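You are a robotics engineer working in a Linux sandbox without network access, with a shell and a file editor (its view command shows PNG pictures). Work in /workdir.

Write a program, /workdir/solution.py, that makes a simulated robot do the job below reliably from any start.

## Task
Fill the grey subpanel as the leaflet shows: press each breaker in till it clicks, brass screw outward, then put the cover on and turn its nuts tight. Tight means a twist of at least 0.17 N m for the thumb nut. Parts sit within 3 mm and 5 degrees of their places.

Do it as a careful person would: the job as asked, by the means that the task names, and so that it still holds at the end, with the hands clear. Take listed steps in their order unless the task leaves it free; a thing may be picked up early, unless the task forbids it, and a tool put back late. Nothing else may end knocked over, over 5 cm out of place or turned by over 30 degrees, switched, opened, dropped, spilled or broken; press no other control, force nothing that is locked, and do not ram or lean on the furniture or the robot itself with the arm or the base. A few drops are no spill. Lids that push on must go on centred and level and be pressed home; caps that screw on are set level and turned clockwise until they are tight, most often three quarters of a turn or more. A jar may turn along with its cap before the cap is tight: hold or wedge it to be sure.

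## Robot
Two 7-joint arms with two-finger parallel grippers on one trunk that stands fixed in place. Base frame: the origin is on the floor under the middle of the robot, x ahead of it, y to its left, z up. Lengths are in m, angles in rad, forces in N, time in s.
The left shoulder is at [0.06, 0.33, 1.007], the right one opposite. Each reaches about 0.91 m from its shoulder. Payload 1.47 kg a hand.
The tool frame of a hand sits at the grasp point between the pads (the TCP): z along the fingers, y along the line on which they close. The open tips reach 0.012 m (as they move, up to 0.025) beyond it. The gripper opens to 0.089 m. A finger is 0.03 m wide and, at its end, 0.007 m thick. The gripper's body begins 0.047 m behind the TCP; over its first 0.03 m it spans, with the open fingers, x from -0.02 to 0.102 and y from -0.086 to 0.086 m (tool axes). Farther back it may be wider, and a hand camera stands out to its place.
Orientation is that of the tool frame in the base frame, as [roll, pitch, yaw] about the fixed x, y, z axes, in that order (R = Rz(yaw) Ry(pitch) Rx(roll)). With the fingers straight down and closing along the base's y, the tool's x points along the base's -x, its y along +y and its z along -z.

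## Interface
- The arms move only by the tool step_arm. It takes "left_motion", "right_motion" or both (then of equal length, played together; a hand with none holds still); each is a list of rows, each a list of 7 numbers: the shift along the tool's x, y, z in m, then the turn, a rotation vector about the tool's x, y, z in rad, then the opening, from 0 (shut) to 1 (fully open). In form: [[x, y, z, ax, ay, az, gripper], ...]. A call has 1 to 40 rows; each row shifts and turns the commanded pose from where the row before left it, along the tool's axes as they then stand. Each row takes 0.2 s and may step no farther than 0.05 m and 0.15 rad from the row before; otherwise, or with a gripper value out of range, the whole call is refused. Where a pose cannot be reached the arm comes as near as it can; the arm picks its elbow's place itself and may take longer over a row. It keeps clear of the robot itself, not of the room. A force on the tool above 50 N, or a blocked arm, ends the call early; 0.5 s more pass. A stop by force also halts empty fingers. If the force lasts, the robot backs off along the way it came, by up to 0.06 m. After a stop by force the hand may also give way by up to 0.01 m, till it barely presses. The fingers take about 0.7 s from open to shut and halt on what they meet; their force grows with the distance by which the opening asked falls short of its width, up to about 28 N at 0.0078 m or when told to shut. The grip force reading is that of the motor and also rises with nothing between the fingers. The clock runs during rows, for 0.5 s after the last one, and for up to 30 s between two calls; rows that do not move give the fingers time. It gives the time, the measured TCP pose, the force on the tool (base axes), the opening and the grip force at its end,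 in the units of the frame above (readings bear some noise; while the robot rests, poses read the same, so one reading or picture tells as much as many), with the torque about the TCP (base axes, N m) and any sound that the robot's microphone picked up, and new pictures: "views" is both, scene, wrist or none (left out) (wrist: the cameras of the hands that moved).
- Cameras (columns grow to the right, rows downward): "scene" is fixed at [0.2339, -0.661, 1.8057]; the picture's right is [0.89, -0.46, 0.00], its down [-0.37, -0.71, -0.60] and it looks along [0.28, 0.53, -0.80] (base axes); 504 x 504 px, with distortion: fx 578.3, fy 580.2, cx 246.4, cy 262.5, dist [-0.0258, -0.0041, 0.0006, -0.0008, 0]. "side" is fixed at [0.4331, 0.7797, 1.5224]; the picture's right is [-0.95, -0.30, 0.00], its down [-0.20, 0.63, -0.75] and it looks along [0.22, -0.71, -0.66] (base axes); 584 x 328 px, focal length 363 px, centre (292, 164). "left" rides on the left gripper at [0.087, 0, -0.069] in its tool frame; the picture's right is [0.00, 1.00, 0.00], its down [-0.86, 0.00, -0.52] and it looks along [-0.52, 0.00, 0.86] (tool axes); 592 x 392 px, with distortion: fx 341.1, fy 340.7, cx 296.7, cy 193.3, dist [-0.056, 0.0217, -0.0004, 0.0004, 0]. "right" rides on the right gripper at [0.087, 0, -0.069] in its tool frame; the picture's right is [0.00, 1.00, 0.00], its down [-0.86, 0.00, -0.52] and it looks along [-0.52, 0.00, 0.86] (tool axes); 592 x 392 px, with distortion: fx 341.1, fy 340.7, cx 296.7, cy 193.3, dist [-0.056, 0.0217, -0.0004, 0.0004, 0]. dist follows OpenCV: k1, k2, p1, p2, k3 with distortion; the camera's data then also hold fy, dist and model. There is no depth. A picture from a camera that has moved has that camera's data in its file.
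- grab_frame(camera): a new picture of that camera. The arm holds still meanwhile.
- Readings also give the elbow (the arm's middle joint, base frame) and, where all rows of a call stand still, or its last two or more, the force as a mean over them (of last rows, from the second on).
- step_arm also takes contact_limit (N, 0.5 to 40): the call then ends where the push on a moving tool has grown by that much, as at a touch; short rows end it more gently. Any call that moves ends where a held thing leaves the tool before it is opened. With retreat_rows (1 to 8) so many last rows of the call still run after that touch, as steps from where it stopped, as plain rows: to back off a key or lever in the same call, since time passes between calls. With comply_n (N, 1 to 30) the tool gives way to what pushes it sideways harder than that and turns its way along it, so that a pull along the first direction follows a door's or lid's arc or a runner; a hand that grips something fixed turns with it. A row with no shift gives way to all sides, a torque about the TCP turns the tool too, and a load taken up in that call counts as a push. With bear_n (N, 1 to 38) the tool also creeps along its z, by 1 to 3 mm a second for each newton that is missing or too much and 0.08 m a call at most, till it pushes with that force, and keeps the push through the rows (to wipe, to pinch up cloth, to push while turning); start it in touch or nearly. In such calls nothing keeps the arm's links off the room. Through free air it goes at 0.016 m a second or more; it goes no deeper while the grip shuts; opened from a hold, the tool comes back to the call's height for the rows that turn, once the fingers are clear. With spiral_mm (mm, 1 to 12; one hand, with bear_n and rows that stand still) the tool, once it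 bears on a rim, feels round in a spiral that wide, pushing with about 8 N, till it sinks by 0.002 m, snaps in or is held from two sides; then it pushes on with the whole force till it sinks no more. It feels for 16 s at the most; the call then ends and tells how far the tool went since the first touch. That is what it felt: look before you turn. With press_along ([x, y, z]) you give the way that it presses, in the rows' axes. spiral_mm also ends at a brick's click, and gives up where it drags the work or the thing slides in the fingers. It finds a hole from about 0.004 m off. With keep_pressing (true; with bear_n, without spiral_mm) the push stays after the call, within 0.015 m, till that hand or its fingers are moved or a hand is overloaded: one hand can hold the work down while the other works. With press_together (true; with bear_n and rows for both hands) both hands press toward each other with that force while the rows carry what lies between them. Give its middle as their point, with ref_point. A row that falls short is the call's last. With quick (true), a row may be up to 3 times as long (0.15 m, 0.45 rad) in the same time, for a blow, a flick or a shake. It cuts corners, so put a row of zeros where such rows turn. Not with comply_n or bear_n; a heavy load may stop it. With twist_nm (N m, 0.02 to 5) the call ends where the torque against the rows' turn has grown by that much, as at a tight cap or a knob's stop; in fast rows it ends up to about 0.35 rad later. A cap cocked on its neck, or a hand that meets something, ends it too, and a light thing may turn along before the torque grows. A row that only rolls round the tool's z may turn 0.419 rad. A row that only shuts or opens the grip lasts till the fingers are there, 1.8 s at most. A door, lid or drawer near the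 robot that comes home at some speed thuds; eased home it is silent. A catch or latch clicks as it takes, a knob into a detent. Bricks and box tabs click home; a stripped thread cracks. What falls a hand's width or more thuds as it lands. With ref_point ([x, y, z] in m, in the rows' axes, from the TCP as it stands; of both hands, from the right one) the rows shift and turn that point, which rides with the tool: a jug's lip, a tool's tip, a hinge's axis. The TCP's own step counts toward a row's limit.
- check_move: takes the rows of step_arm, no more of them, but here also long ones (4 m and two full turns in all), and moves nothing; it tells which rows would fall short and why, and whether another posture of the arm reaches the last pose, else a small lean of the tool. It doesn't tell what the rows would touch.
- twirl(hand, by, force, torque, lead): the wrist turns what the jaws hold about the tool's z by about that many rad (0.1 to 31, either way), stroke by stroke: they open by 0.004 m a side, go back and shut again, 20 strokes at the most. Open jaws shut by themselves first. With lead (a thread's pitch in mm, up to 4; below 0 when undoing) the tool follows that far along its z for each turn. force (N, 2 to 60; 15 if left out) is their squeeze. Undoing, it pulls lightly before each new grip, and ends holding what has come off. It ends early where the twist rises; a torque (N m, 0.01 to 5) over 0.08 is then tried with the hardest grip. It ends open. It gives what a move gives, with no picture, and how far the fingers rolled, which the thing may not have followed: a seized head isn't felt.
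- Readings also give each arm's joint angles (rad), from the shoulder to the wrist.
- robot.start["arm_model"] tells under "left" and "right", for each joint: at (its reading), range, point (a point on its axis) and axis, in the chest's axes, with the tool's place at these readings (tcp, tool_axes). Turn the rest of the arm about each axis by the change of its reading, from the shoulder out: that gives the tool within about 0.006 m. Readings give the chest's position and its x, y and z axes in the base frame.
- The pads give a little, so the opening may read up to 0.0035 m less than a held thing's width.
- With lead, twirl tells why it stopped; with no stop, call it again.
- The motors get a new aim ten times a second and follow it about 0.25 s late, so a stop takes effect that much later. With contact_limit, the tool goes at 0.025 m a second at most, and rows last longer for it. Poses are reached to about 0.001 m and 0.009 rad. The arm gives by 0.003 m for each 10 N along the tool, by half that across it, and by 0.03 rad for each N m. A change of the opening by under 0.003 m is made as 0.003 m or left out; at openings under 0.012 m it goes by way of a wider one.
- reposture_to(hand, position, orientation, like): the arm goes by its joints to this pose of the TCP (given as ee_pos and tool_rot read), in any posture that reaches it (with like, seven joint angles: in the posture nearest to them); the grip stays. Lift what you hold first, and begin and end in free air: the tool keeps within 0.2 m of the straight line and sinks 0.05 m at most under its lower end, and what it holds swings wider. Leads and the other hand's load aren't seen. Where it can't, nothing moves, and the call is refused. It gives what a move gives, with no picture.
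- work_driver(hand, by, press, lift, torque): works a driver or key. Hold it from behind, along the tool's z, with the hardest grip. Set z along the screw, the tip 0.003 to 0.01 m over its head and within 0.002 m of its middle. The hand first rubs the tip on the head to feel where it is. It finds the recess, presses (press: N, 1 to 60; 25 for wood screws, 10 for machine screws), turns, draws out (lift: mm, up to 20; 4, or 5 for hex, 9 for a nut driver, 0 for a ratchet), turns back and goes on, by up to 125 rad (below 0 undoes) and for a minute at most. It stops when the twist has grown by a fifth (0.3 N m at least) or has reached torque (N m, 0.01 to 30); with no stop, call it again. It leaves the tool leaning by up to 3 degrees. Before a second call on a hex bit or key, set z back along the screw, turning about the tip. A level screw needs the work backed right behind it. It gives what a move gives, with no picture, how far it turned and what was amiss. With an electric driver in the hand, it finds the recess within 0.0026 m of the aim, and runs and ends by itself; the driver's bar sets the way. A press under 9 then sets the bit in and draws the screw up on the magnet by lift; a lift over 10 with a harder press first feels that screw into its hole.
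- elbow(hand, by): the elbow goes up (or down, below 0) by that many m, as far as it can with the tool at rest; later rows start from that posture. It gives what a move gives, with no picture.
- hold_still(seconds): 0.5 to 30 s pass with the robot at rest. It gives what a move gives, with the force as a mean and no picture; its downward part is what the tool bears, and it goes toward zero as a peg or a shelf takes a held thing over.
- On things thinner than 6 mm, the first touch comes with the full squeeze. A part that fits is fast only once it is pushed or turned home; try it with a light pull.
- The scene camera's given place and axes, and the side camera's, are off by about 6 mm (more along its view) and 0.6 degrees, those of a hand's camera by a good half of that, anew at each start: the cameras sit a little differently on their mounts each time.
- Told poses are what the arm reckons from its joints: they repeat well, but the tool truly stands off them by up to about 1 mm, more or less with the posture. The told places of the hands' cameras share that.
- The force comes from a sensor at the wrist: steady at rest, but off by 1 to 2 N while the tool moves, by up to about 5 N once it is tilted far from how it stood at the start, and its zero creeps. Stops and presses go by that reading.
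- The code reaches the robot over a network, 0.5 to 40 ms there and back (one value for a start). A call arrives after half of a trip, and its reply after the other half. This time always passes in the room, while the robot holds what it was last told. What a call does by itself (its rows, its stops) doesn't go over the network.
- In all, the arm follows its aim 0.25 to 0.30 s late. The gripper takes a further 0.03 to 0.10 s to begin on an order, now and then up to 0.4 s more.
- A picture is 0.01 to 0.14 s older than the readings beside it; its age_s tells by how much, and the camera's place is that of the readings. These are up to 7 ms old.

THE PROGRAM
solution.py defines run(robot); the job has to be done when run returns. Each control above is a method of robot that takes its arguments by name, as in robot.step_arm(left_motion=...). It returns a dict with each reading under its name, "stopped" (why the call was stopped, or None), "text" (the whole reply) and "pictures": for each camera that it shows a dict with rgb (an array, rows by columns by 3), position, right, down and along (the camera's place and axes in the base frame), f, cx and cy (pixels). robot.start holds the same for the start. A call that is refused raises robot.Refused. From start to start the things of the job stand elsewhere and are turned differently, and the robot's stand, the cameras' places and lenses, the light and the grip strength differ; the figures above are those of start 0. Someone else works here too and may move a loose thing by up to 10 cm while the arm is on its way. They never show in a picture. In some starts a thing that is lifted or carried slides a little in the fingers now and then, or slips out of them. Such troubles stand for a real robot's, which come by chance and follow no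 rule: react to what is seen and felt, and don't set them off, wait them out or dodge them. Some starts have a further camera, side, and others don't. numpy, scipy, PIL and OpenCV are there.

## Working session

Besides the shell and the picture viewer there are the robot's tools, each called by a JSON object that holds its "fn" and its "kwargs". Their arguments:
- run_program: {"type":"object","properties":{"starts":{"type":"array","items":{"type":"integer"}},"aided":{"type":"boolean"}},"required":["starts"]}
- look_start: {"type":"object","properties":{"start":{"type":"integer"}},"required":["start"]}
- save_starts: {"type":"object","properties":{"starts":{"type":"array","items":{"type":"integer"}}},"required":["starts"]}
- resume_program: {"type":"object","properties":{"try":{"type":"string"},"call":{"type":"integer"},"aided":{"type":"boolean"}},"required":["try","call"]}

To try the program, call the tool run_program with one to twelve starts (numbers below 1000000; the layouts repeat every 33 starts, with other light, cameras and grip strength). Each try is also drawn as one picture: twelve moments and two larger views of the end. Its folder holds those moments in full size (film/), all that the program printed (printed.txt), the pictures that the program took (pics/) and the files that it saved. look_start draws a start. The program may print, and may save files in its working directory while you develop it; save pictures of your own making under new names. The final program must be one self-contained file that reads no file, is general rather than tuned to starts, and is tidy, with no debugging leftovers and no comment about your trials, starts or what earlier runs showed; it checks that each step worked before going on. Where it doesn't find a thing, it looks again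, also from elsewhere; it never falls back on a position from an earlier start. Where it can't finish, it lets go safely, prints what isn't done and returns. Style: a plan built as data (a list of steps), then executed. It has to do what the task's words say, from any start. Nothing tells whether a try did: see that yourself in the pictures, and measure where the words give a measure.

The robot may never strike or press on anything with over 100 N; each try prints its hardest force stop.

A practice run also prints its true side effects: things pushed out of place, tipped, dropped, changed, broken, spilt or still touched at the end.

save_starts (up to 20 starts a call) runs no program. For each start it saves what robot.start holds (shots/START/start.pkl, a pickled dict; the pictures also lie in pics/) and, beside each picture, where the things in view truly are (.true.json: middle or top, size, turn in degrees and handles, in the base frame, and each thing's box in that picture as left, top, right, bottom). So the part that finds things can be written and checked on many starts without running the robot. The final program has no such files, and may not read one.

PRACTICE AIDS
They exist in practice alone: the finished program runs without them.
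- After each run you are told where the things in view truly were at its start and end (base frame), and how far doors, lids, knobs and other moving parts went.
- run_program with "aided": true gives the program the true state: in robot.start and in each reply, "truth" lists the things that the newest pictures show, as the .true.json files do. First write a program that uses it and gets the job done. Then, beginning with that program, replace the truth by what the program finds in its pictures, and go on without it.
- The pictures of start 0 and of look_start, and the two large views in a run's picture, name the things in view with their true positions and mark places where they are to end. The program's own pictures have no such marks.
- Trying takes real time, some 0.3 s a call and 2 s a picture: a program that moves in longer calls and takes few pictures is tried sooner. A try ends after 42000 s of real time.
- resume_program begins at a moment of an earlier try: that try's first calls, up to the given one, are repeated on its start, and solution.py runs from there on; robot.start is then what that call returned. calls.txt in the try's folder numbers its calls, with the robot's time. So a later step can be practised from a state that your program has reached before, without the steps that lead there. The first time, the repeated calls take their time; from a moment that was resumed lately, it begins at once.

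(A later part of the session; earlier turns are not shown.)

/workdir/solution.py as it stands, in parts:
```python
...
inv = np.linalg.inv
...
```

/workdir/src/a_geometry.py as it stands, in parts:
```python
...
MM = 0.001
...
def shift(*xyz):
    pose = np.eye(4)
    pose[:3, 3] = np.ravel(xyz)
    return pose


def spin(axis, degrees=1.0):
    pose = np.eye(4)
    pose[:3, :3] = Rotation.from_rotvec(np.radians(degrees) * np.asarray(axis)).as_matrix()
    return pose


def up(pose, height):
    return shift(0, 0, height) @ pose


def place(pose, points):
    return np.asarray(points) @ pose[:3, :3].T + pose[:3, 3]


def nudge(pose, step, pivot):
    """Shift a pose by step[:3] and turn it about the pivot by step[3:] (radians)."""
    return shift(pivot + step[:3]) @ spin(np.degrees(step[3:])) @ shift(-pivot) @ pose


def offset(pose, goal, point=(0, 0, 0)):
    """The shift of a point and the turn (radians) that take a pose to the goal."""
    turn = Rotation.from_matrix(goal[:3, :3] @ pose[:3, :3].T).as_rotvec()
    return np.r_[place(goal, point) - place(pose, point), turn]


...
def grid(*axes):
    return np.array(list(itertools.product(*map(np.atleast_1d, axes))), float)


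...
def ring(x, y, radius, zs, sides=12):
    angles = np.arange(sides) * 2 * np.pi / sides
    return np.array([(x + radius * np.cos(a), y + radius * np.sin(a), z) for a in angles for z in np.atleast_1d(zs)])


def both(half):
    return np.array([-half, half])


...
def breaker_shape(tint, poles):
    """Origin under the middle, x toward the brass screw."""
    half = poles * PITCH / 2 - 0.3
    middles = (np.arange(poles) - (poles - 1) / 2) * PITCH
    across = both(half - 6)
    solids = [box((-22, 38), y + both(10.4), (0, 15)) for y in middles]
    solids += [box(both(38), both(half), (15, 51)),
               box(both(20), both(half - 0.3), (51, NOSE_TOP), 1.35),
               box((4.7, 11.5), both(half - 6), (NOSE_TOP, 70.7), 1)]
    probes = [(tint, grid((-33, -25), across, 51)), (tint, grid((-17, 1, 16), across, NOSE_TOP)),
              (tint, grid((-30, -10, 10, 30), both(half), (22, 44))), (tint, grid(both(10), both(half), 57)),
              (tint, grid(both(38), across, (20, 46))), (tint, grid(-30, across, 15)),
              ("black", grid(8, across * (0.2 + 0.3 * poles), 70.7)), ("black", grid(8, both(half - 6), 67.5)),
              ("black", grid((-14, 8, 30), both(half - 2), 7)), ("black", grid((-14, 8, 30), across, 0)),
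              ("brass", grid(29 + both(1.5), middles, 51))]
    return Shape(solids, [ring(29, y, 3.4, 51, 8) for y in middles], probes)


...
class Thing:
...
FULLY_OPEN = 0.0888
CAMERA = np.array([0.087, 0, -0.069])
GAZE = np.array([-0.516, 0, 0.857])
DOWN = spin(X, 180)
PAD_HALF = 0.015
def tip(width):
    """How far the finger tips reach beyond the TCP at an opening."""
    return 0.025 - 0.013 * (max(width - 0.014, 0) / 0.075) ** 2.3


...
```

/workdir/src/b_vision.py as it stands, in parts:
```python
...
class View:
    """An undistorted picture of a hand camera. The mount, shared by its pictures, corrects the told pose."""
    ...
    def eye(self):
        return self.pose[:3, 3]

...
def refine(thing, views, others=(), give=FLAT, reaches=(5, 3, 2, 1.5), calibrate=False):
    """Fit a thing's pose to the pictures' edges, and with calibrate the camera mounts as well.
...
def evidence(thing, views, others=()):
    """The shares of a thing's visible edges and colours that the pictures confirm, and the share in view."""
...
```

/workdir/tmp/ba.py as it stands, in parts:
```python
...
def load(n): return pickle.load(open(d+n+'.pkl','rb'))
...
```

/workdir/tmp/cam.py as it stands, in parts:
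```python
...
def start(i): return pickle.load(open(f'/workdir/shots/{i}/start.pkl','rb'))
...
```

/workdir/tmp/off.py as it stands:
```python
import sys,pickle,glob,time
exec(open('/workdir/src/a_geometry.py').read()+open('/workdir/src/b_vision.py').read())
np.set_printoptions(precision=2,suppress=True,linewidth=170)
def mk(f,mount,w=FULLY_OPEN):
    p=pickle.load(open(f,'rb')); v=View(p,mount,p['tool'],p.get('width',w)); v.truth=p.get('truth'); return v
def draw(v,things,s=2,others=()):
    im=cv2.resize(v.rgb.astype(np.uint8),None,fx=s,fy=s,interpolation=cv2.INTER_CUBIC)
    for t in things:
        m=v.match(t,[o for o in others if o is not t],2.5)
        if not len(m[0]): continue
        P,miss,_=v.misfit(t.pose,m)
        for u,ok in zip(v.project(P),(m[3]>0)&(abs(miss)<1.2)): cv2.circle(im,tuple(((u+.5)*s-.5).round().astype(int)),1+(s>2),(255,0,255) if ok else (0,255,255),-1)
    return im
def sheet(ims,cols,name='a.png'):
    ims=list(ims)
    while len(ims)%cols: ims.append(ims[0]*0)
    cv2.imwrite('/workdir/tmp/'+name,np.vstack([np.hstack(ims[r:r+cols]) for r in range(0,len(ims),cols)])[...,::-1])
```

```bash
cd /workdir/src; cat > c_arm.py <<'EOF'
# ---------------------------------------------------------------- the arms

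class Setback(Exception):
    """A step went wrong in a way that a new look and a new attempt may put right."""


class Arm:
    """One arm. The robot takes only relative rows, so aim keeps track of where they have led."""

    def __init__(self, robot, name):
        self.robot, self.name = robot, name
        self.side = 1 if name == "left" else -1
        self.shoulder = np.array([0.06, 0.33 * self.side, 1.007])
        self.mount = np.eye(4)
        self.sounds = []
        self.read(robot.start)
        self.aim, self.opening = self.pose, self.width

    def read(self, reply):
        self.pose = shift(reply[self.name + "_ee_pos"])
        self.pose[:3, :3] = Rotation.from_euler("xyz", reply[self.name + "_tool_rot"]).as_matrix()
        self.force = np.array(reply[self.name + "_wrist_force"])
        self.moment = np.array(reply[self.name + "_moment"])
        self.width = reply[self.name + "_grip_width"]
        self.roll = np.degrees(reply[self.name + "_joint angles"][6]) * self.side
        self.stopped = reply.get("stopped")
        if reply.get("heard"):
            self.sounds.append(str(reply["heard"]))

    def slack(self, poses):
        """How much farther the arm could stretch at these tool poses."""
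        along = poses[..., :3, 2]
        wrist = poses[..., :3, 3] - 0.247 * along - self.shoulder
        return 0.649 - np.hypot((wrist * along).sum(-1), norm(np.cross(wrist, along), axis=-1) - 0.076)

    def winding(self, poses, near=0):
        """The bearing of the wrist from the shoulder, and the tool's turn about the vertical beyond it."""
        wrist = poses[..., :3, 3] - 0.247 * poses[..., :3, 2] - self.shoulder
        bearing = np.degrees(np.arctan2(wrist[..., 1], wrist[..., 0]))
        turn = np.degrees(np.arctan2(poses[..., 1, 0] + poses[..., 0, 1], poses[..., 0, 0] - poses[..., 1, 1]))
        return bearing, near + (turn - bearing - near + 180) % 360 - 180

    def reaches(self, poses, margin=0.008):
        slack = self.slack(poses)
        return (slack > margin) & (slack < 0.36) & (np.abs(self.winding(poses)[1]) < 160) & (poses[..., 2, 2] < -0.3)

    def path(self, start, goal, step, turn):
        """Poses from start to goal that turn the way the wrist allows and keep an upright load upright."""
        sweep = sum(self.winding(goal)) - sum(self.winding(start, self.roll if abs(self.roll) > 150 else 0))
        rest = np.degrees(offset(start, spin(Z, -sweep) @ goal)[3:])
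        way = goal[:3, 3] - start[:3, 3]
        count = int(max(1, np.ceil(norm(way) / step), np.ceil((abs(sweep) + norm(rest)) / turn)))
        for part in np.arange(1, count) / count:
            pose = spin(Z, part * sweep) @ spin(rest, part) @ start
            pose[:3, 3] = start[:3, 3] + part * way
            short = min(0, self.slack(pose) - min(0.01, self.slack(start), self.slack(goal)))
            outward = (pose[:3, 3] - 0.247 * pose[:3, 2] - self.shoulder) * [1, 1, 0]
            yield shift(short * outward / norm(outward)) @ pose
        yield goal

    def follow(self, poses, still=0, **options):
        """Play one row for each pose. Gives the reason if the robot stopped early."""
        steps = []
        for pose in poses:
            steps.append(offset(np.eye(4), inv(self.aim) @ pose))
            self.aim = pose
        rows = [[*map(float, step), float(min(1, self.opening / FULLY_OPEN))] for step in steps + [np.zeros(6)] * still]
        for first in range(0, len(rows), 40):
            self.read(self.robot.step_arm(**{self.name + "_motion": rows[first:first + 40]}, **options))
            if self.stopped:
                self.aim = self.pose
                break
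        return self.stopped

    def move(self, *goals, step=0.035, turn=8, **options):
        starts = (self.aim, *goals)
        return self.follow([p for a, b in zip(starts, goals) for p in self.path(a, b, step, turn)], **options)

    def touch(self, goal, limit, step=0.005):
        """Go toward the goal until the push on the tool has grown by limit. Tells whether it has."""
        return bool(self.move(goal, step=step, contact_limit=limit))

    def grip(self, opening):
        self.opening = opening
        self.follow([], still=1)

    def settle(self, goal, within=0.4 * MM, point=(0, 0, 0), tries=6):
        """Trim the arm's landing error until a point that rides with the tool is where the goal has it."""
        for attempt in range(tries):
            miss = offset(self.pose, goal, point)
            if norm(miss[:3] * [1, 1, 0.4]) < within and norm(miss[3:]) < within / 0.07:
                break
            self.aim = nudge(goal, -miss * (0.6 if attempt else 0.9), place(goal, point))
            if self.move(goal, step=0.01):
                return
        self.aim = goal

    def travel(self, goal, **options):
        """Go through free air, keeping to the height of the higher end."""
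        self.aim = self.pose
        rise = goal[2, 3] - self.pose[2, 3]
        corner = up(self.pose, rise) if rise > 0 else up(goal, -rise)
        corners = [corner] if abs(rise) > 0.01 and self.slack(corner) > 0.01 else []
        if self.move(*corners, goal, still=1, **options):
            raise Setback(f"the {self.name} arm was stopped: {self.stopped}")

    def look(self):
        reply = self.robot.grab_frame(camera=self.name)
        return View(reply["pictures"][self.name], self.mount, self.pose, self.width)


def leaning(turn, lean):
    """The tool pointing down, its camera side toward the heading turn and the wrist leaning back from that."""
    return spin(Z, turn) @ spin(Y, -lean) @ DOWN


def pinch(point, turn, lean, width):
    """The tool pose that has the low corner of the pads at a point."""
    pose = leaning(turn, lean)
    return shift(np.array(point) - place(pose, [-PAD_HALF, 0, tip(width)])) @ pose


def watching(point, turn, lean, distance):
    """The tool pose from which the hand camera looks at a point."""
    pose = leaning(turn, lean)
    return shift(np.array(point) - place(pose, CAMERA + distance * GAZE)) @ pose


EOF
python3 - <<'EOF'
s=open('a_geometry.py').read()
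s=s.replace('ring(29, y, 3.4, 51, 8)','ring(30, y, 4, 51.5, 12)').replace('grid(29 + both(1.5), middles, 51)','grid(30 + both(2), middles, 51.5)')
open('a_geometry.py','w').write(s)
EOF
cat > ../dev/dbg0.py <<'EOF'
import pickle, sys, os, time
np.set_printoptions(precision=2, suppress=True, linewidth=170)
U = np.array([1000, 1000, 1000, 57.3, 57.3, 57.3])
def pic(a, name):
    o = a.robot.grab_frame(camera=a.name); p = dict(o['pictures'][a.name]); p.update(tool=a.pose, width=a.width, truth=o.get('truth'), mount=a.mount.copy())
    pickle.dump(p, open(name + '.pkl', 'wb')); v = View(p, a.mount, a.pose, a.width); v.truth = p['truth']; return v
EOF
cat > ../dev/e14.py <<'EOF'
def run(robot):
    sys.stdout=open('log.txt','w',buffering=1)
    A={h:Arm(robot,h) for h in('left','right')}
    truth=list(robot.start['truth'])
    for h,s in (('left',1),('right',-1)):
        a=A[h]; V=[]; a.opening=FULLY_OPEN
        for k,(tgt,hd,lean,d) in enumerate([((0.70,0.15*s),0,31,0.34),((0.715,-0.02),-60*s,31,0.27),((0.715,-0.02),-95*s,28,0.25),((0.715,-0.02),-30*s,52,0.27),((0.715,-0.02),20*s,33,0.25),((0.69,0.0),-30*s,14,0.23)]):
            T=watching((*tgt,0.74),hd,lean,d); a.travel(T); print(h,k,a.slack(T).round(3),a.winding(T),a.roll,offset(a.pose,T)*U); V.append(pic(a,'%s%d'%(h[0],k)))
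        p=Thing('panel',shift(0.715,-0.02,0.74))
        refine(p,V,give=np.array([.02,.02,.02,.002,.002,.1]),reaches=(14,12,10,8,7,6,5,4,3,2,1.5),calibrate=True); print(p.pose[:3,3]*1000,offset(np.eye(4),a.mount)*U,[round(evidence(p,[v])[0],2) for v in V])
        print(robot.check_move(**{h+'_motion':[[0,0,0.02,0,0,0,1],[0.5,0,0,0,0,0,1]]}))
        tg=[t for t in truth if t['name'].startswith('double' if s>0 else 'white')][:1]+[t for t in truth if t['name'].startswith('thumb' if s>0 else 'red')][:1]+([t for t in truth if 'cover' in t['name']] if s>0 else [])
        for j,t in enumerate(tg):
            k=0
            for hd,lean in[(0,0),(0,31),(0,60),(-75,60),(75,60),(-80,5),(80,5),(-40,45),(-140*s,30)]:
                for d in np.arange(0.12,0.4,0.005):
                    T=watching(np.array(t['centre'])+[0,0,0.015*('breaker' in t['name'])],hd,lean,d)
                    if place(T,grid((-.015,.015),0,.025))[:,2].min()>0.835: break
                if not a.reaches(T): continue
                a.travel(T); e=offset(a.pose,T)*U; n0=a.pose; E=[]
                for i in range(5):
                    a.settle(T,0.00001,tries=1) if i==0 else None
                    if i: 
                        miss=offset(a.pose,T); a.aim=nudge(T,-miss*0.6,T[:3,3]); a.move(T)
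                    E.append((offset(a.pose,T)*U)[[0,1,2,5]].round(1))
                print(j,k,round(d,3),e.round(1),*E); pic(a,'%so%d_%d'%(h[0],j,k)); k+=1
        a.travel(pinch((0.45,0.42*s,1.0),0,0,0.04))
    sys.stdout=sys.__stdout__
EOF
cat a_geometry.py b_vision.py c_arm.py ../dev/dbg0.py ../dev/e14.py > ../solution.py
```

```text
(no output)
```

{"fn": "run_program", "kwargs": {"starts": [200,206], "aided": true}}

```text
start 200: the program ran to its end; ended at 310 s after 252 calls; force stops 0; side effects: none; picture: runs/019_start200/film.png
truly, at the start (base frame, m): main breaker middle [0.595, 0.274, 0.776], turned -102.0 degrees; red breaker middle [0.818, -0.293, 0.775], turned -84.0 degrees; red breaker middle [0.804, -0.44, 0.775], turned -87.0 degrees; blue breaker middle [0.746, -0.205, 0.775], turned -78.0 degrees; white breaker middle [0.694, -0.413, 0.775], turned -67.0 degrees; blue breaker middle [0.713, -0.303, 0.775], turned -95.0 degrees; blue breaker middle [0.563, -0.308, 0.775], turned -111.0 degrees; blue breaker middle [0.592, -0.428, 0.775], turned -92.0 degrees; red breaker middle [0.597, -0.203, 0.775], turned -78.0 degrees; double breaker middle [0.578, 0.166, 0.776], turned -85.0 degrees; white breaker middle [0.572, -0.374, 0.775], turned -87.0 degrees; red breaker middle [0.595, -0.255, 0.775], turned -90.0 degrees; double breaker middle [0.594, 0.369, 0.776], turned -113.0 degrees; panel cover middle [0.77, 0.302, 0.767], turned -90.0 degrees; thumb nut middle [0.566, 0.09, 0.747], turned -100.0 degrees; thumb nut middle [0.532, -0.011, 0.747], turned -90.0 degrees
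truly, at the end (base frame, m): main breaker middle [0.595, 0.274, 0.776], turned -102.0 degrees; red breaker middle [0.818, -0.293, 0.775], turned -84.0 degrees; red breaker middle [0.804, -0.44, 0.775], turned -87.0 degrees; blue breaker middle [0.746, -0.205, 0.775], turned -78.0 degrees; white breaker middle [0.694, -0.413, 0.775], turned -67.0 degrees; blue breaker middle [0.713, -0.303, 0.775], turned -95.0 degrees; blue breaker middle [0.563, -0.308, 0.775], turned -111.0 degrees; blue breaker middle [0.592, -0.428, 0.775], turned -92.0 degrees; red breaker middle [0.597, -0.203, 0.775], turned -78.0 degrees; double breaker middle [0.608, 0.163, 0.776], turned -85.0 degrees; white breaker middle [0.572, -0.374, 0.775], turned -87.0 degrees; red breaker middle [0.595, -0.255, 0.775], turned -90.0 degrees; double breaker middle [0.594, 0.369, 0.776], turned -113.0 degrees; panel cover middle [0.77, 0.302, 0.767], turned -90.0 degrees; thumb nut middle [0.566, 0.09, 0.747], turned -100.0 degrees; thumb nut middle [0.555, 0.038, 0.747], turned -111.0 degrees

start 206: the program ran to its end; ended at 321 s after 259 calls; force stops 0; side effects: none; picture: runs/019_start206/film.png
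truly, at the start (base frame, m): main breaker middle [0.556, 0.285, 0.776], turned -91.0 degrees; red breaker middle [0.828, -0.227, 0.775], turned -57.0 degrees; red breaker middle [0.837, -0.324, 0.775], turned -119.0 degrees; blue breaker middle [0.718, -0.198, 0.775], turned -102.0 degrees; white breaker middle [0.729, -0.32, 0.775], turned -95.0 degrees; blue breaker middle [0.73, -0.263, 0.775], turned -95.0 degrees; blue breaker middle [0.585, -0.313, 0.775], turned -96.0 degrees; blue breaker middle [0.647, -0.464, 0.775], turned -83.0 degrees; red breaker middle [0.623, -0.198, 0.775], turned -73.0 degrees; double breaker middle [0.571, 0.18, 0.776], turned -79.0 degrees; white breaker middle [0.698, -0.418, 0.775], turned -90.0 degrees; red breaker middle [0.637, -0.255, 0.775], turned -93.0 degrees; double breaker middle [0.587, 0.4, 0.776], turned -52.0 degrees; panel cover middle [0.77, 0.302, 0.767], turned -90.0 degrees; thumb nut middle [0.553, 0.117, 0.747], turned -92.0 degrees; thumb nut middle [0.566, 0.003, 0.747], turned -106.0 degrees
truly, at the end (base frame, m): main breaker middle [0.556, 0.285, 0.776], turned -91.0 degrees; red breaker middle [0.828, -0.227, 0.775], turned -57.0 degrees; red breaker middle [0.837, -0.324, 0.775], turned -119.0 degrees; blue breaker middle [0.718, -0.198, 0.775], turned -102.0 degrees; white breaker middle [0.729, -0.32, 0.775], turned -95.0 degrees; blue breaker middle [0.73, -0.263, 0.775], turned -95.0 degrees; blue breaker middle [0.585, -0.313, 0.775], turned -96.0 degrees; blue breaker middle [0.647, -0.464, 0.775], turned -83.0 degrees; red breaker middle [0.623, -0.198, 0.775], turned -73.0 degrees; double breaker middle [0.571, 0.18, 0.776], turned -79.0 degrees; white breaker middle [0.698, -0.418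, 0.775], turned -90.0 degrees; red breaker middle [0.637, -0.255, 0.775], turned -93.0 degrees; double breaker middle [0.587, 0.4, 0.776], turned -52.0 degrees; panel cover middle [0.77, 0.302, 0.767], turned -90.0 degrees; thumb nut middle [0.553, 0.117, 0.747], turned -92.0 degrees; thumb nut middle [0.566, 0.003, 0.747], turned -106.0 degrees
```

```bash
cd /workdir; cut -c1-700 runs/019_start200/log.txt | head -48; cd tmp; python3 -c "
from off import *
fs=sorted(glob.glob('../runs/019_start200/[lr]o[01]*.pkl'))
sheet([cv2.resize(pickle.load(open(f,'rb'))['rgb'][46:346,146:446],(225,225)) for f in fs],8)"
```

```text
left 0 0.185 (np.float64(-20.791736069850632), np.float64(20.79173606985063)) -10.198648753328653 [-0.43 -0.4   0.37  0.03  0.11 -0.1 ]
left 1 0.105 (np.float64(-19.826957945171063), np.float64(-40.173042054828926)) -73.39589355625846 [0.9  0.19 0.24 0.11 0.04 0.12]
left 2 0.02 (np.float64(-16.946698045173743), np.float64(-78.05330195482625)) -92.47538813411488 [-0.49  0.09 -0.83 -0.23 -0.26 -0.14]
left 3 0.242 (np.float64(-26.910171040575076), np.float64(-3.0898289594249206)) -117.628235340358 [ 0.57  0.08  0.01 -0.   -0.04  0.21]
left 4 0.081 (np.float64(-40.1435869678041), np.float64(60.14358696780408)) 36.09634109324186 [-0.64 -0.71 -0.11 -0.03  0.17 -0.21]
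left 5 0.065 (np.float64(-27.42912587118581), np.float64(-2.5708741288141823)) -26.5852416940702 [ 0.28  0.53 -0.03  0.07  0.07 -0.2 ]
[714.29 -20.5  739.53] [ 1.74  2.16  2.7   0.15 -0.4   0.15] [np.float64(0.88), np.float64(0.9), np.float64(0.9), np.float64(0.86), np.float64(0.89), np.float64(0.85)]
{'stopped': None, 'text': 'left hand would fall short: row 2 (row 2: the arm is stretched; short by 0.437 m and 0.0 rad; no clear posture reaches the last pose from here)', 'left hand would fall short': 'row 2 (row 2: the arm is stretched; short by 0.437 m and 0.0 rad; no clear posture reaches the last pose from here)', 'truth': [{'name': 'main breaker', 'centre': [0.595, 0.274, 0.776], 'size': [0.05, 0.076, 0.071], 'yaw': -102.0, 'tilt': 0, 'foot_top_z': [0.74, 0.811]}, {'name': 'red breaker', 'centre': [0.818, -0.293, 0.775], 'size': [0.025, 0.076, 0.071], 'yaw': -84.0, 'tilt': 0, 'foot_top_z': [0.74, 0.811]}, {'name': 'red breaker', 'centre': [0.804, -0.44, 0.775], 'size': [0.025, 0.076, 
0 0 0.165 [-0.8 -0.9  0.2  0.3 -0.3  0.3] [-0.4  0.1  0.5  0.3] [-0.3  0.   0.4 -0.2] [ 0.6 -0.4 -0.6 -0.2] [-0.4  0.   0.4 -0.2] [-0.2 -0.3  0.3  0.3]
0 1 0.18 [ 1.   0.1 -0.6 -0.2 -0.3 -0.1] [-0.3  0.2  0.4 -0.1] [-0.4  0.5  0.2 -0.1] [-0.3  0.5  0.3 -0.1] [ 0.5  0.  -0.8 -0.1] [-0.9 -0.2  0.1 -0.1]
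0 2 0.205 [ 0.8  0.1 -0.4 -0.3 -0.1  0.1] [-0.5 -0.3  0.3  0.1] [ 0.1  0.7 -0.4  0.2] [-0.3 -0.3  0.3  0.1] [-0.3 -0.3  0.3  0.1] [ 0.   0.5 -0.7 -0.5]
0 3 0.205 [ 1.1 -0.6 -0.2  0.4 -0.1  0.3] [ 0.2 -0.2 -0.2  0.4] [ 0.  -0.4 -0.2 -0.1] [-0.2  0.1 -0.2 -0.1] [-0.5  0.1 -0.2 -0.1] [-0.4  0.   0.2 -0.1]
0 4 0.165 [ 0.1  0.2 -0.2 -0.3 -0.3  0. ] [ 0.3  0.2 -0.1 -0. ] [ 0.2  0.2 -0.2 -0. ] [ 0.2  0.2 -0.1 -0. ] [ 0.2  0.3 -0.1  0. ] [-0.3 -0.2  0.2 -0. ]
0 5 0.165 [0.3 0.4 0.5 0.1 0.1 0.1] [-0.1 -0.7 -0.3  0.1] [0.3 0.3 0.7 0.1] [ 0.4  0.2 -0.4  0.2] [ 0.4 -0.  -0.4  0.1] [-0.1 -0.7  0.8  0.1]
0 6 0.18 [-0.2  0.1 -0.3 -0.4 -0.2 -0.1] [-0.3  0.1 -0.5 -0.2] [-0.1  0.3 -0.6 -0.1] [ 0.3 -0.2  0.7 -0.1] [-0.1  0.1  0.3 -0.2] [0.1 0.2 0.4 0.4]
1 0 0.215 [ 0.1  0.3 -0.4  0.4  0.1 -0.1] [-0.2 -0.6 -0.7 -0. ] [ 0.1  0.1 -0.5  0. ] [ 0.1  0.3  0.7 -0. ] [-0.3 -1.  -0.7 -0.1] [ 0.2  0.4  0.5 -0. ]
1 1 0.225 [-0.2 -0.5 -0.8 -0.1 -0.3  0.1] [ 0.5  0.5 -0.3 -0.4] [-1.   0.2  0.7  0.2] [-0.2 -0.5 -0.5  0.2] [ 0.3  0.7 -0.4  0.3] [-0.3 -0.6  0.1 -0.3]
1 2 0.26 [ 0.4  0.2  0.5  0.1  0.  -0. ] [ 0.4  0.3  0.6 -0. ] [-0.5  0.8 -0.3 -0. ] [-0.1 -0.7 -0.6 -0. ] [ 0.4  0.3  0.7 -0. ] [ 0.3  0.1  0.6 -0. ]
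1 3 0.26 [  0.8 -38.3   0.1  -0.4  -0.1  27.2] [  0.4 -38.2  -0.2  27.4] [  1.1 -38.3   0.4  26.9] [  1.1 -38.3   0.3  26.9] [  1.1 -38.3   0.3  26.9] [  1.1 -38.3   0.3  26.9]
1 4 0.215 [  5.5   8.8  -0.4   7.8   2.9 -20.1] [  5.1   7.8   0.3 -19.6] [  5.1   7.8   0.4 -19.6] [  5.1   7.8   0.4 -19.6] [  5.1   7.8   0.4 -19.6] [  5.1   7.8   0.4 -19.6]
1 5 0.215 [ 0.1  0.2 -0.4 -0.1 -0.   0.1] [ 0.1  0.3 -0.5  0.2] [-0.3 -0.8  0.3 -0.4] [0.6 0.7 0.1 0.1] [-0.2 -0.4  0.1  0.1] [0.4 0.3 0.1 0.1]
1 6 0.225 [  9.8   3.    1.7  -9.4   1.4 -81.6] [  9.8   3.2   1.6 -81.8] [  9.8   3.2   1.5 -81.8] [  9.8   3.2   1.6 -81.8] [  9.8   3.2   1.5 -81.8] [  9.8   3.2   1.6 -81.8]
2 0 0.205 [-0.9  0.3 -0.1 -0.  -0.2  0.2] [ 0.5  0.  -0.1  0.2] [ 0.4  0.  -0.2 -0.3] [-0.6  0.  -0.5 -0.2] [0.5 0.  0.8 0.4] [-0.3  0.2 -0.3 -0.3]
2 1 0.235 [ 0.6 -0.1 -0.1 -0.4 -0.3  0.1] [0.2 0.2 0.2 0.2] [-0.9 -0.8  0.3  0. ] [-0.6 -0.1  0.1  0.1] [0.8 0.9 0.2 0.1] [ 0.5 -0.2  0.2  0.1]
2 2 0.235 [ 0.2 -0.4  0.1  0.2 -0.2 -0.3] [ 0.2 -0.5  0.3 -0.4] [-0.6  1.  -0.   0. ] [ 0.3 -0.7 -0.3  0. ] [ 0.3 -0.6 -0.2  0.1] [-0.4  0.6 -0.   0.2]
2 3 0.235 [ 0.7 -0.5  1.6 -0.2  0.1 -0.2] [-0.4  0.2  0.6 -0.2] [-0.4  0.2 -0.5 -0.2] [ 0.6  0.6 -0.3  0.4] [-0.  -0.4  0.1 -0.2] [-0.3  0.7  0.1 -0.1]
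2 4 0.19 [ 0.4 -1.1  0.1  0.3 -0.3  0. ] [-0.4  0.1  0.7 -0. ] [-0.6  0.3  0.4 -0. ] [ 0.1 -0.4 -0.9 -0. ] [0.3 0.2 0.4 0.1] [-0.5 -0.2 -0.8  0.1]
2 5 0.19 [ 0.6  0.4  0.7  0.2 -0.1  0. ] [ 0.2 -0.1 -0.3  0.1] [-0.6  0.1 -0.3  0. ] [ 0.3 -0.3 -0.5  0. ] [0.1 0.1 0.5 0.1] [-0.7  0.4 -0.1  0.1]
2 6 0.215 [ 0.8  0.2 -0.1 -0.2  0.6 -0.3] [-0.4  0.1  0.5  0.1] [-0.5 -0.1  0.3  0.1] [ 0.7 -0.7 -0.8  0.1] [-0.7 -0.2  0.4 -0.3] [-0.1  0.9  0.5  0.2]
right 0 0.185 (np.float64(20.79173606985064), np.float64(-20.79173606985063)) -44.00315866604723 [ 0.17  0.2   0.47 -0.27 -0.   -0.05]
right 1 0.117 (np.float64(16.205100384900767), np.float64(43.79489961509921)) 26.5852416940702 [-0.6  -0.19  1.24  0.51  0.08 -0.02]
right 2 0.03 (np.float64(13.756416056999065), np.float64(81.24358394300094)) 67.37983670738481 [-0.09 -0.09  0.37 -0.3  -0.05 -0.01]
right 3 0.259 (np.float64(22.21622200014951), np.float64(7.783777999850486)) 8.021409131831525 [-0.23  0.22 -1.79 -0.09  0.18  0.05]
right 4 0.105 (np.float64(37.28210841750767), np.float64(-57.28210841750767)) -36.49741154983344 [ 0.36  0.01  0.99  0.21 -0.2   0.17]
right 5 0.065 (np.float64(27.429125871185814), np.float64(2.5708741288141823)) 22.001579333023614 [-0.52 -0.13 -0.53 -0.07 -0.06 -0.22]
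[714.71 -20.64 738.69] [-4.35 -1.32 -0.54 -0.06  0.43  0.17] [np.float64(0.92), np.float64(0.88), np.float64(0.88), np.float64(0.86), np.float64(0.87), np.float64(0.88)]
{'stopped': None, 'text': 'right hand would fall short: row 2 (row 2: the arm is stretched; short by 0.437 m and 0.0 rad; no clear posture reaches the last pose from here)', 'right hand would fall short': 'row 2 (row 2: the arm is stretched; short by 0.437 m and 0.0 rad; no clear posture reaches the last pose from here)', 'truth': [{'name': 'main breaker', 'centre': [0.595, 0.274, 0.776], 'size': [0.05, 0.076, 0.071], 'yaw': -102.0, 'tilt': 0, 'foot_top_z': [0.74, 0.811]}, {'name': 'red breaker', 'centre': [0.818, -0.293, 0.775], 'size': [0.025, 0.076, 0.071], 'yaw': -84.0, 'tilt': 0, 'foot_top_z': [0.74, 0.811]}, {'name': 'red breaker', 'centre': [0.804, -0.44, 0.775], 'size': [0.025, 0.076
0 0 0.165 [1.5 0.2 0.2 0.  0.1 0.2] [ 0.3 -0.5  0.4  0.2] [-0.8 -0.2  0.3 -0.3] [-0.8  0.   0.2 -0.3] [ 0.7  0.5 -0.9  0.2] [ 0.1 -0.3  0.5  0.2]
0 1 0.18 [-0.1  0.5 -0.5  0.2 -0.5 -0.3] [-0.1  0.5 -0.7  0.1] [-0.6 -0.6  0.7  0.2] [ 0.7 -0.2 -0.8  0.1] [ 0.3 -0.1  0.6 -0.1] [ 0.3 -0.2  0.4 -0.1]
0 2 0.21 [-0.5  0.2 -0.2  0.2 -0.   0. ] [-0.5  0.2 -0.2 -0.1] [ 0.6 -0.3 -0.2  0.1] [-0.5  0.2 -0.3 -0.1] [-0.3  0.2 -0.2 -0.1] [ 0.5 -0.1  1.1 -0. ]
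0 3 0.21 [-0.6  0.5 -0.6  0.3 -0.2 -0. ] [ 0.6  0.2  0.4 -0.1] [0.6 0.3 0.4 0. ] [-0.9 -0.3 -0.9  0. ] [-0.5 -0.7  0.6 -0.1] [ 0.3 -0.1  0.4  0. ]
0 4 0.21 [ 0.9  0.7  0.4 -0.2  0.2 -0. ] [-0.  -0.6 -0.7  0.1] [-0.7 -0.   0.3 -0. ] [0.7 0.6 0.6 0. ] [ 0.1 -0.7 -0.5 -0.1] [-0.4  0.3  0.3 -0. ]
0 5 0.165 [ 0.3  0.3 -0.3 -0.1 -0.2  0.2] [ 0.2  0.3 -0.5  0.1] [-0.2 -0.6  0.4 -0.3] [-0.4 -0.6  0.1  0.1] [-0.   0.3  0.1  0.2] [-0.   0.4  0.1  0.2]
0 6 0.165 [-0.  -0.4  0.3 -0.6 -0.3 -0.4] [-0.2 -0.3 -0.1 -0.3] [-0.1 -0.3 -0.   0.2] [-0.1 -0.2 -0.   0.2] [0.4 0.4 0.1 0.1] [ 0.1  0.5  0.2 -0.3]
0 7 0.19 [-0.3 -0.7 -0.8 -0.   0.3  0.1] [-0.   0.4 -0.   0. ] [-0.   0.3 -0.  -0. ] [-0.   0.1  0.1  0. ] [-0.   0.   0.2  0. ] [-0.  -0.1  0.2 -0. ]
1 0 0.18 [-0.2 -0.4 -0.3  0.2  0.3 -0.1] [0.3 0.3 0.8 0. ] [ 0.3  0.5  0.4 -0. ] [-0.1 -0.2 -0.9 -0. ] [-0.1 -0.4  0.3 -0. ] [ 0.   0.   0.3 -0. ]
1 1 0.21 [ 0.2  0.4 -0.8  0.  -0.  -0. ] [-0.3 -0.7  0.2  0.1] [0.1 0.3 0.4 0.1] [0.1 0.2 0.3 0.1] [0.1 0.2 0.3 0.1] [-0.7 -0.6 -0.8  0.1]
1 2 0.19 [0.6 0.4 0.4 0.  0.4 0.1] [ 0.3 -0.1  0.3  0. ] [ 0.3 -0.3  0.1 -0. ] [-0.2  0.1 -0.6  0.1] [-0.   0.1 -0.1 -0. ] [-0.  -0.1 -0.3 -0. ]
```

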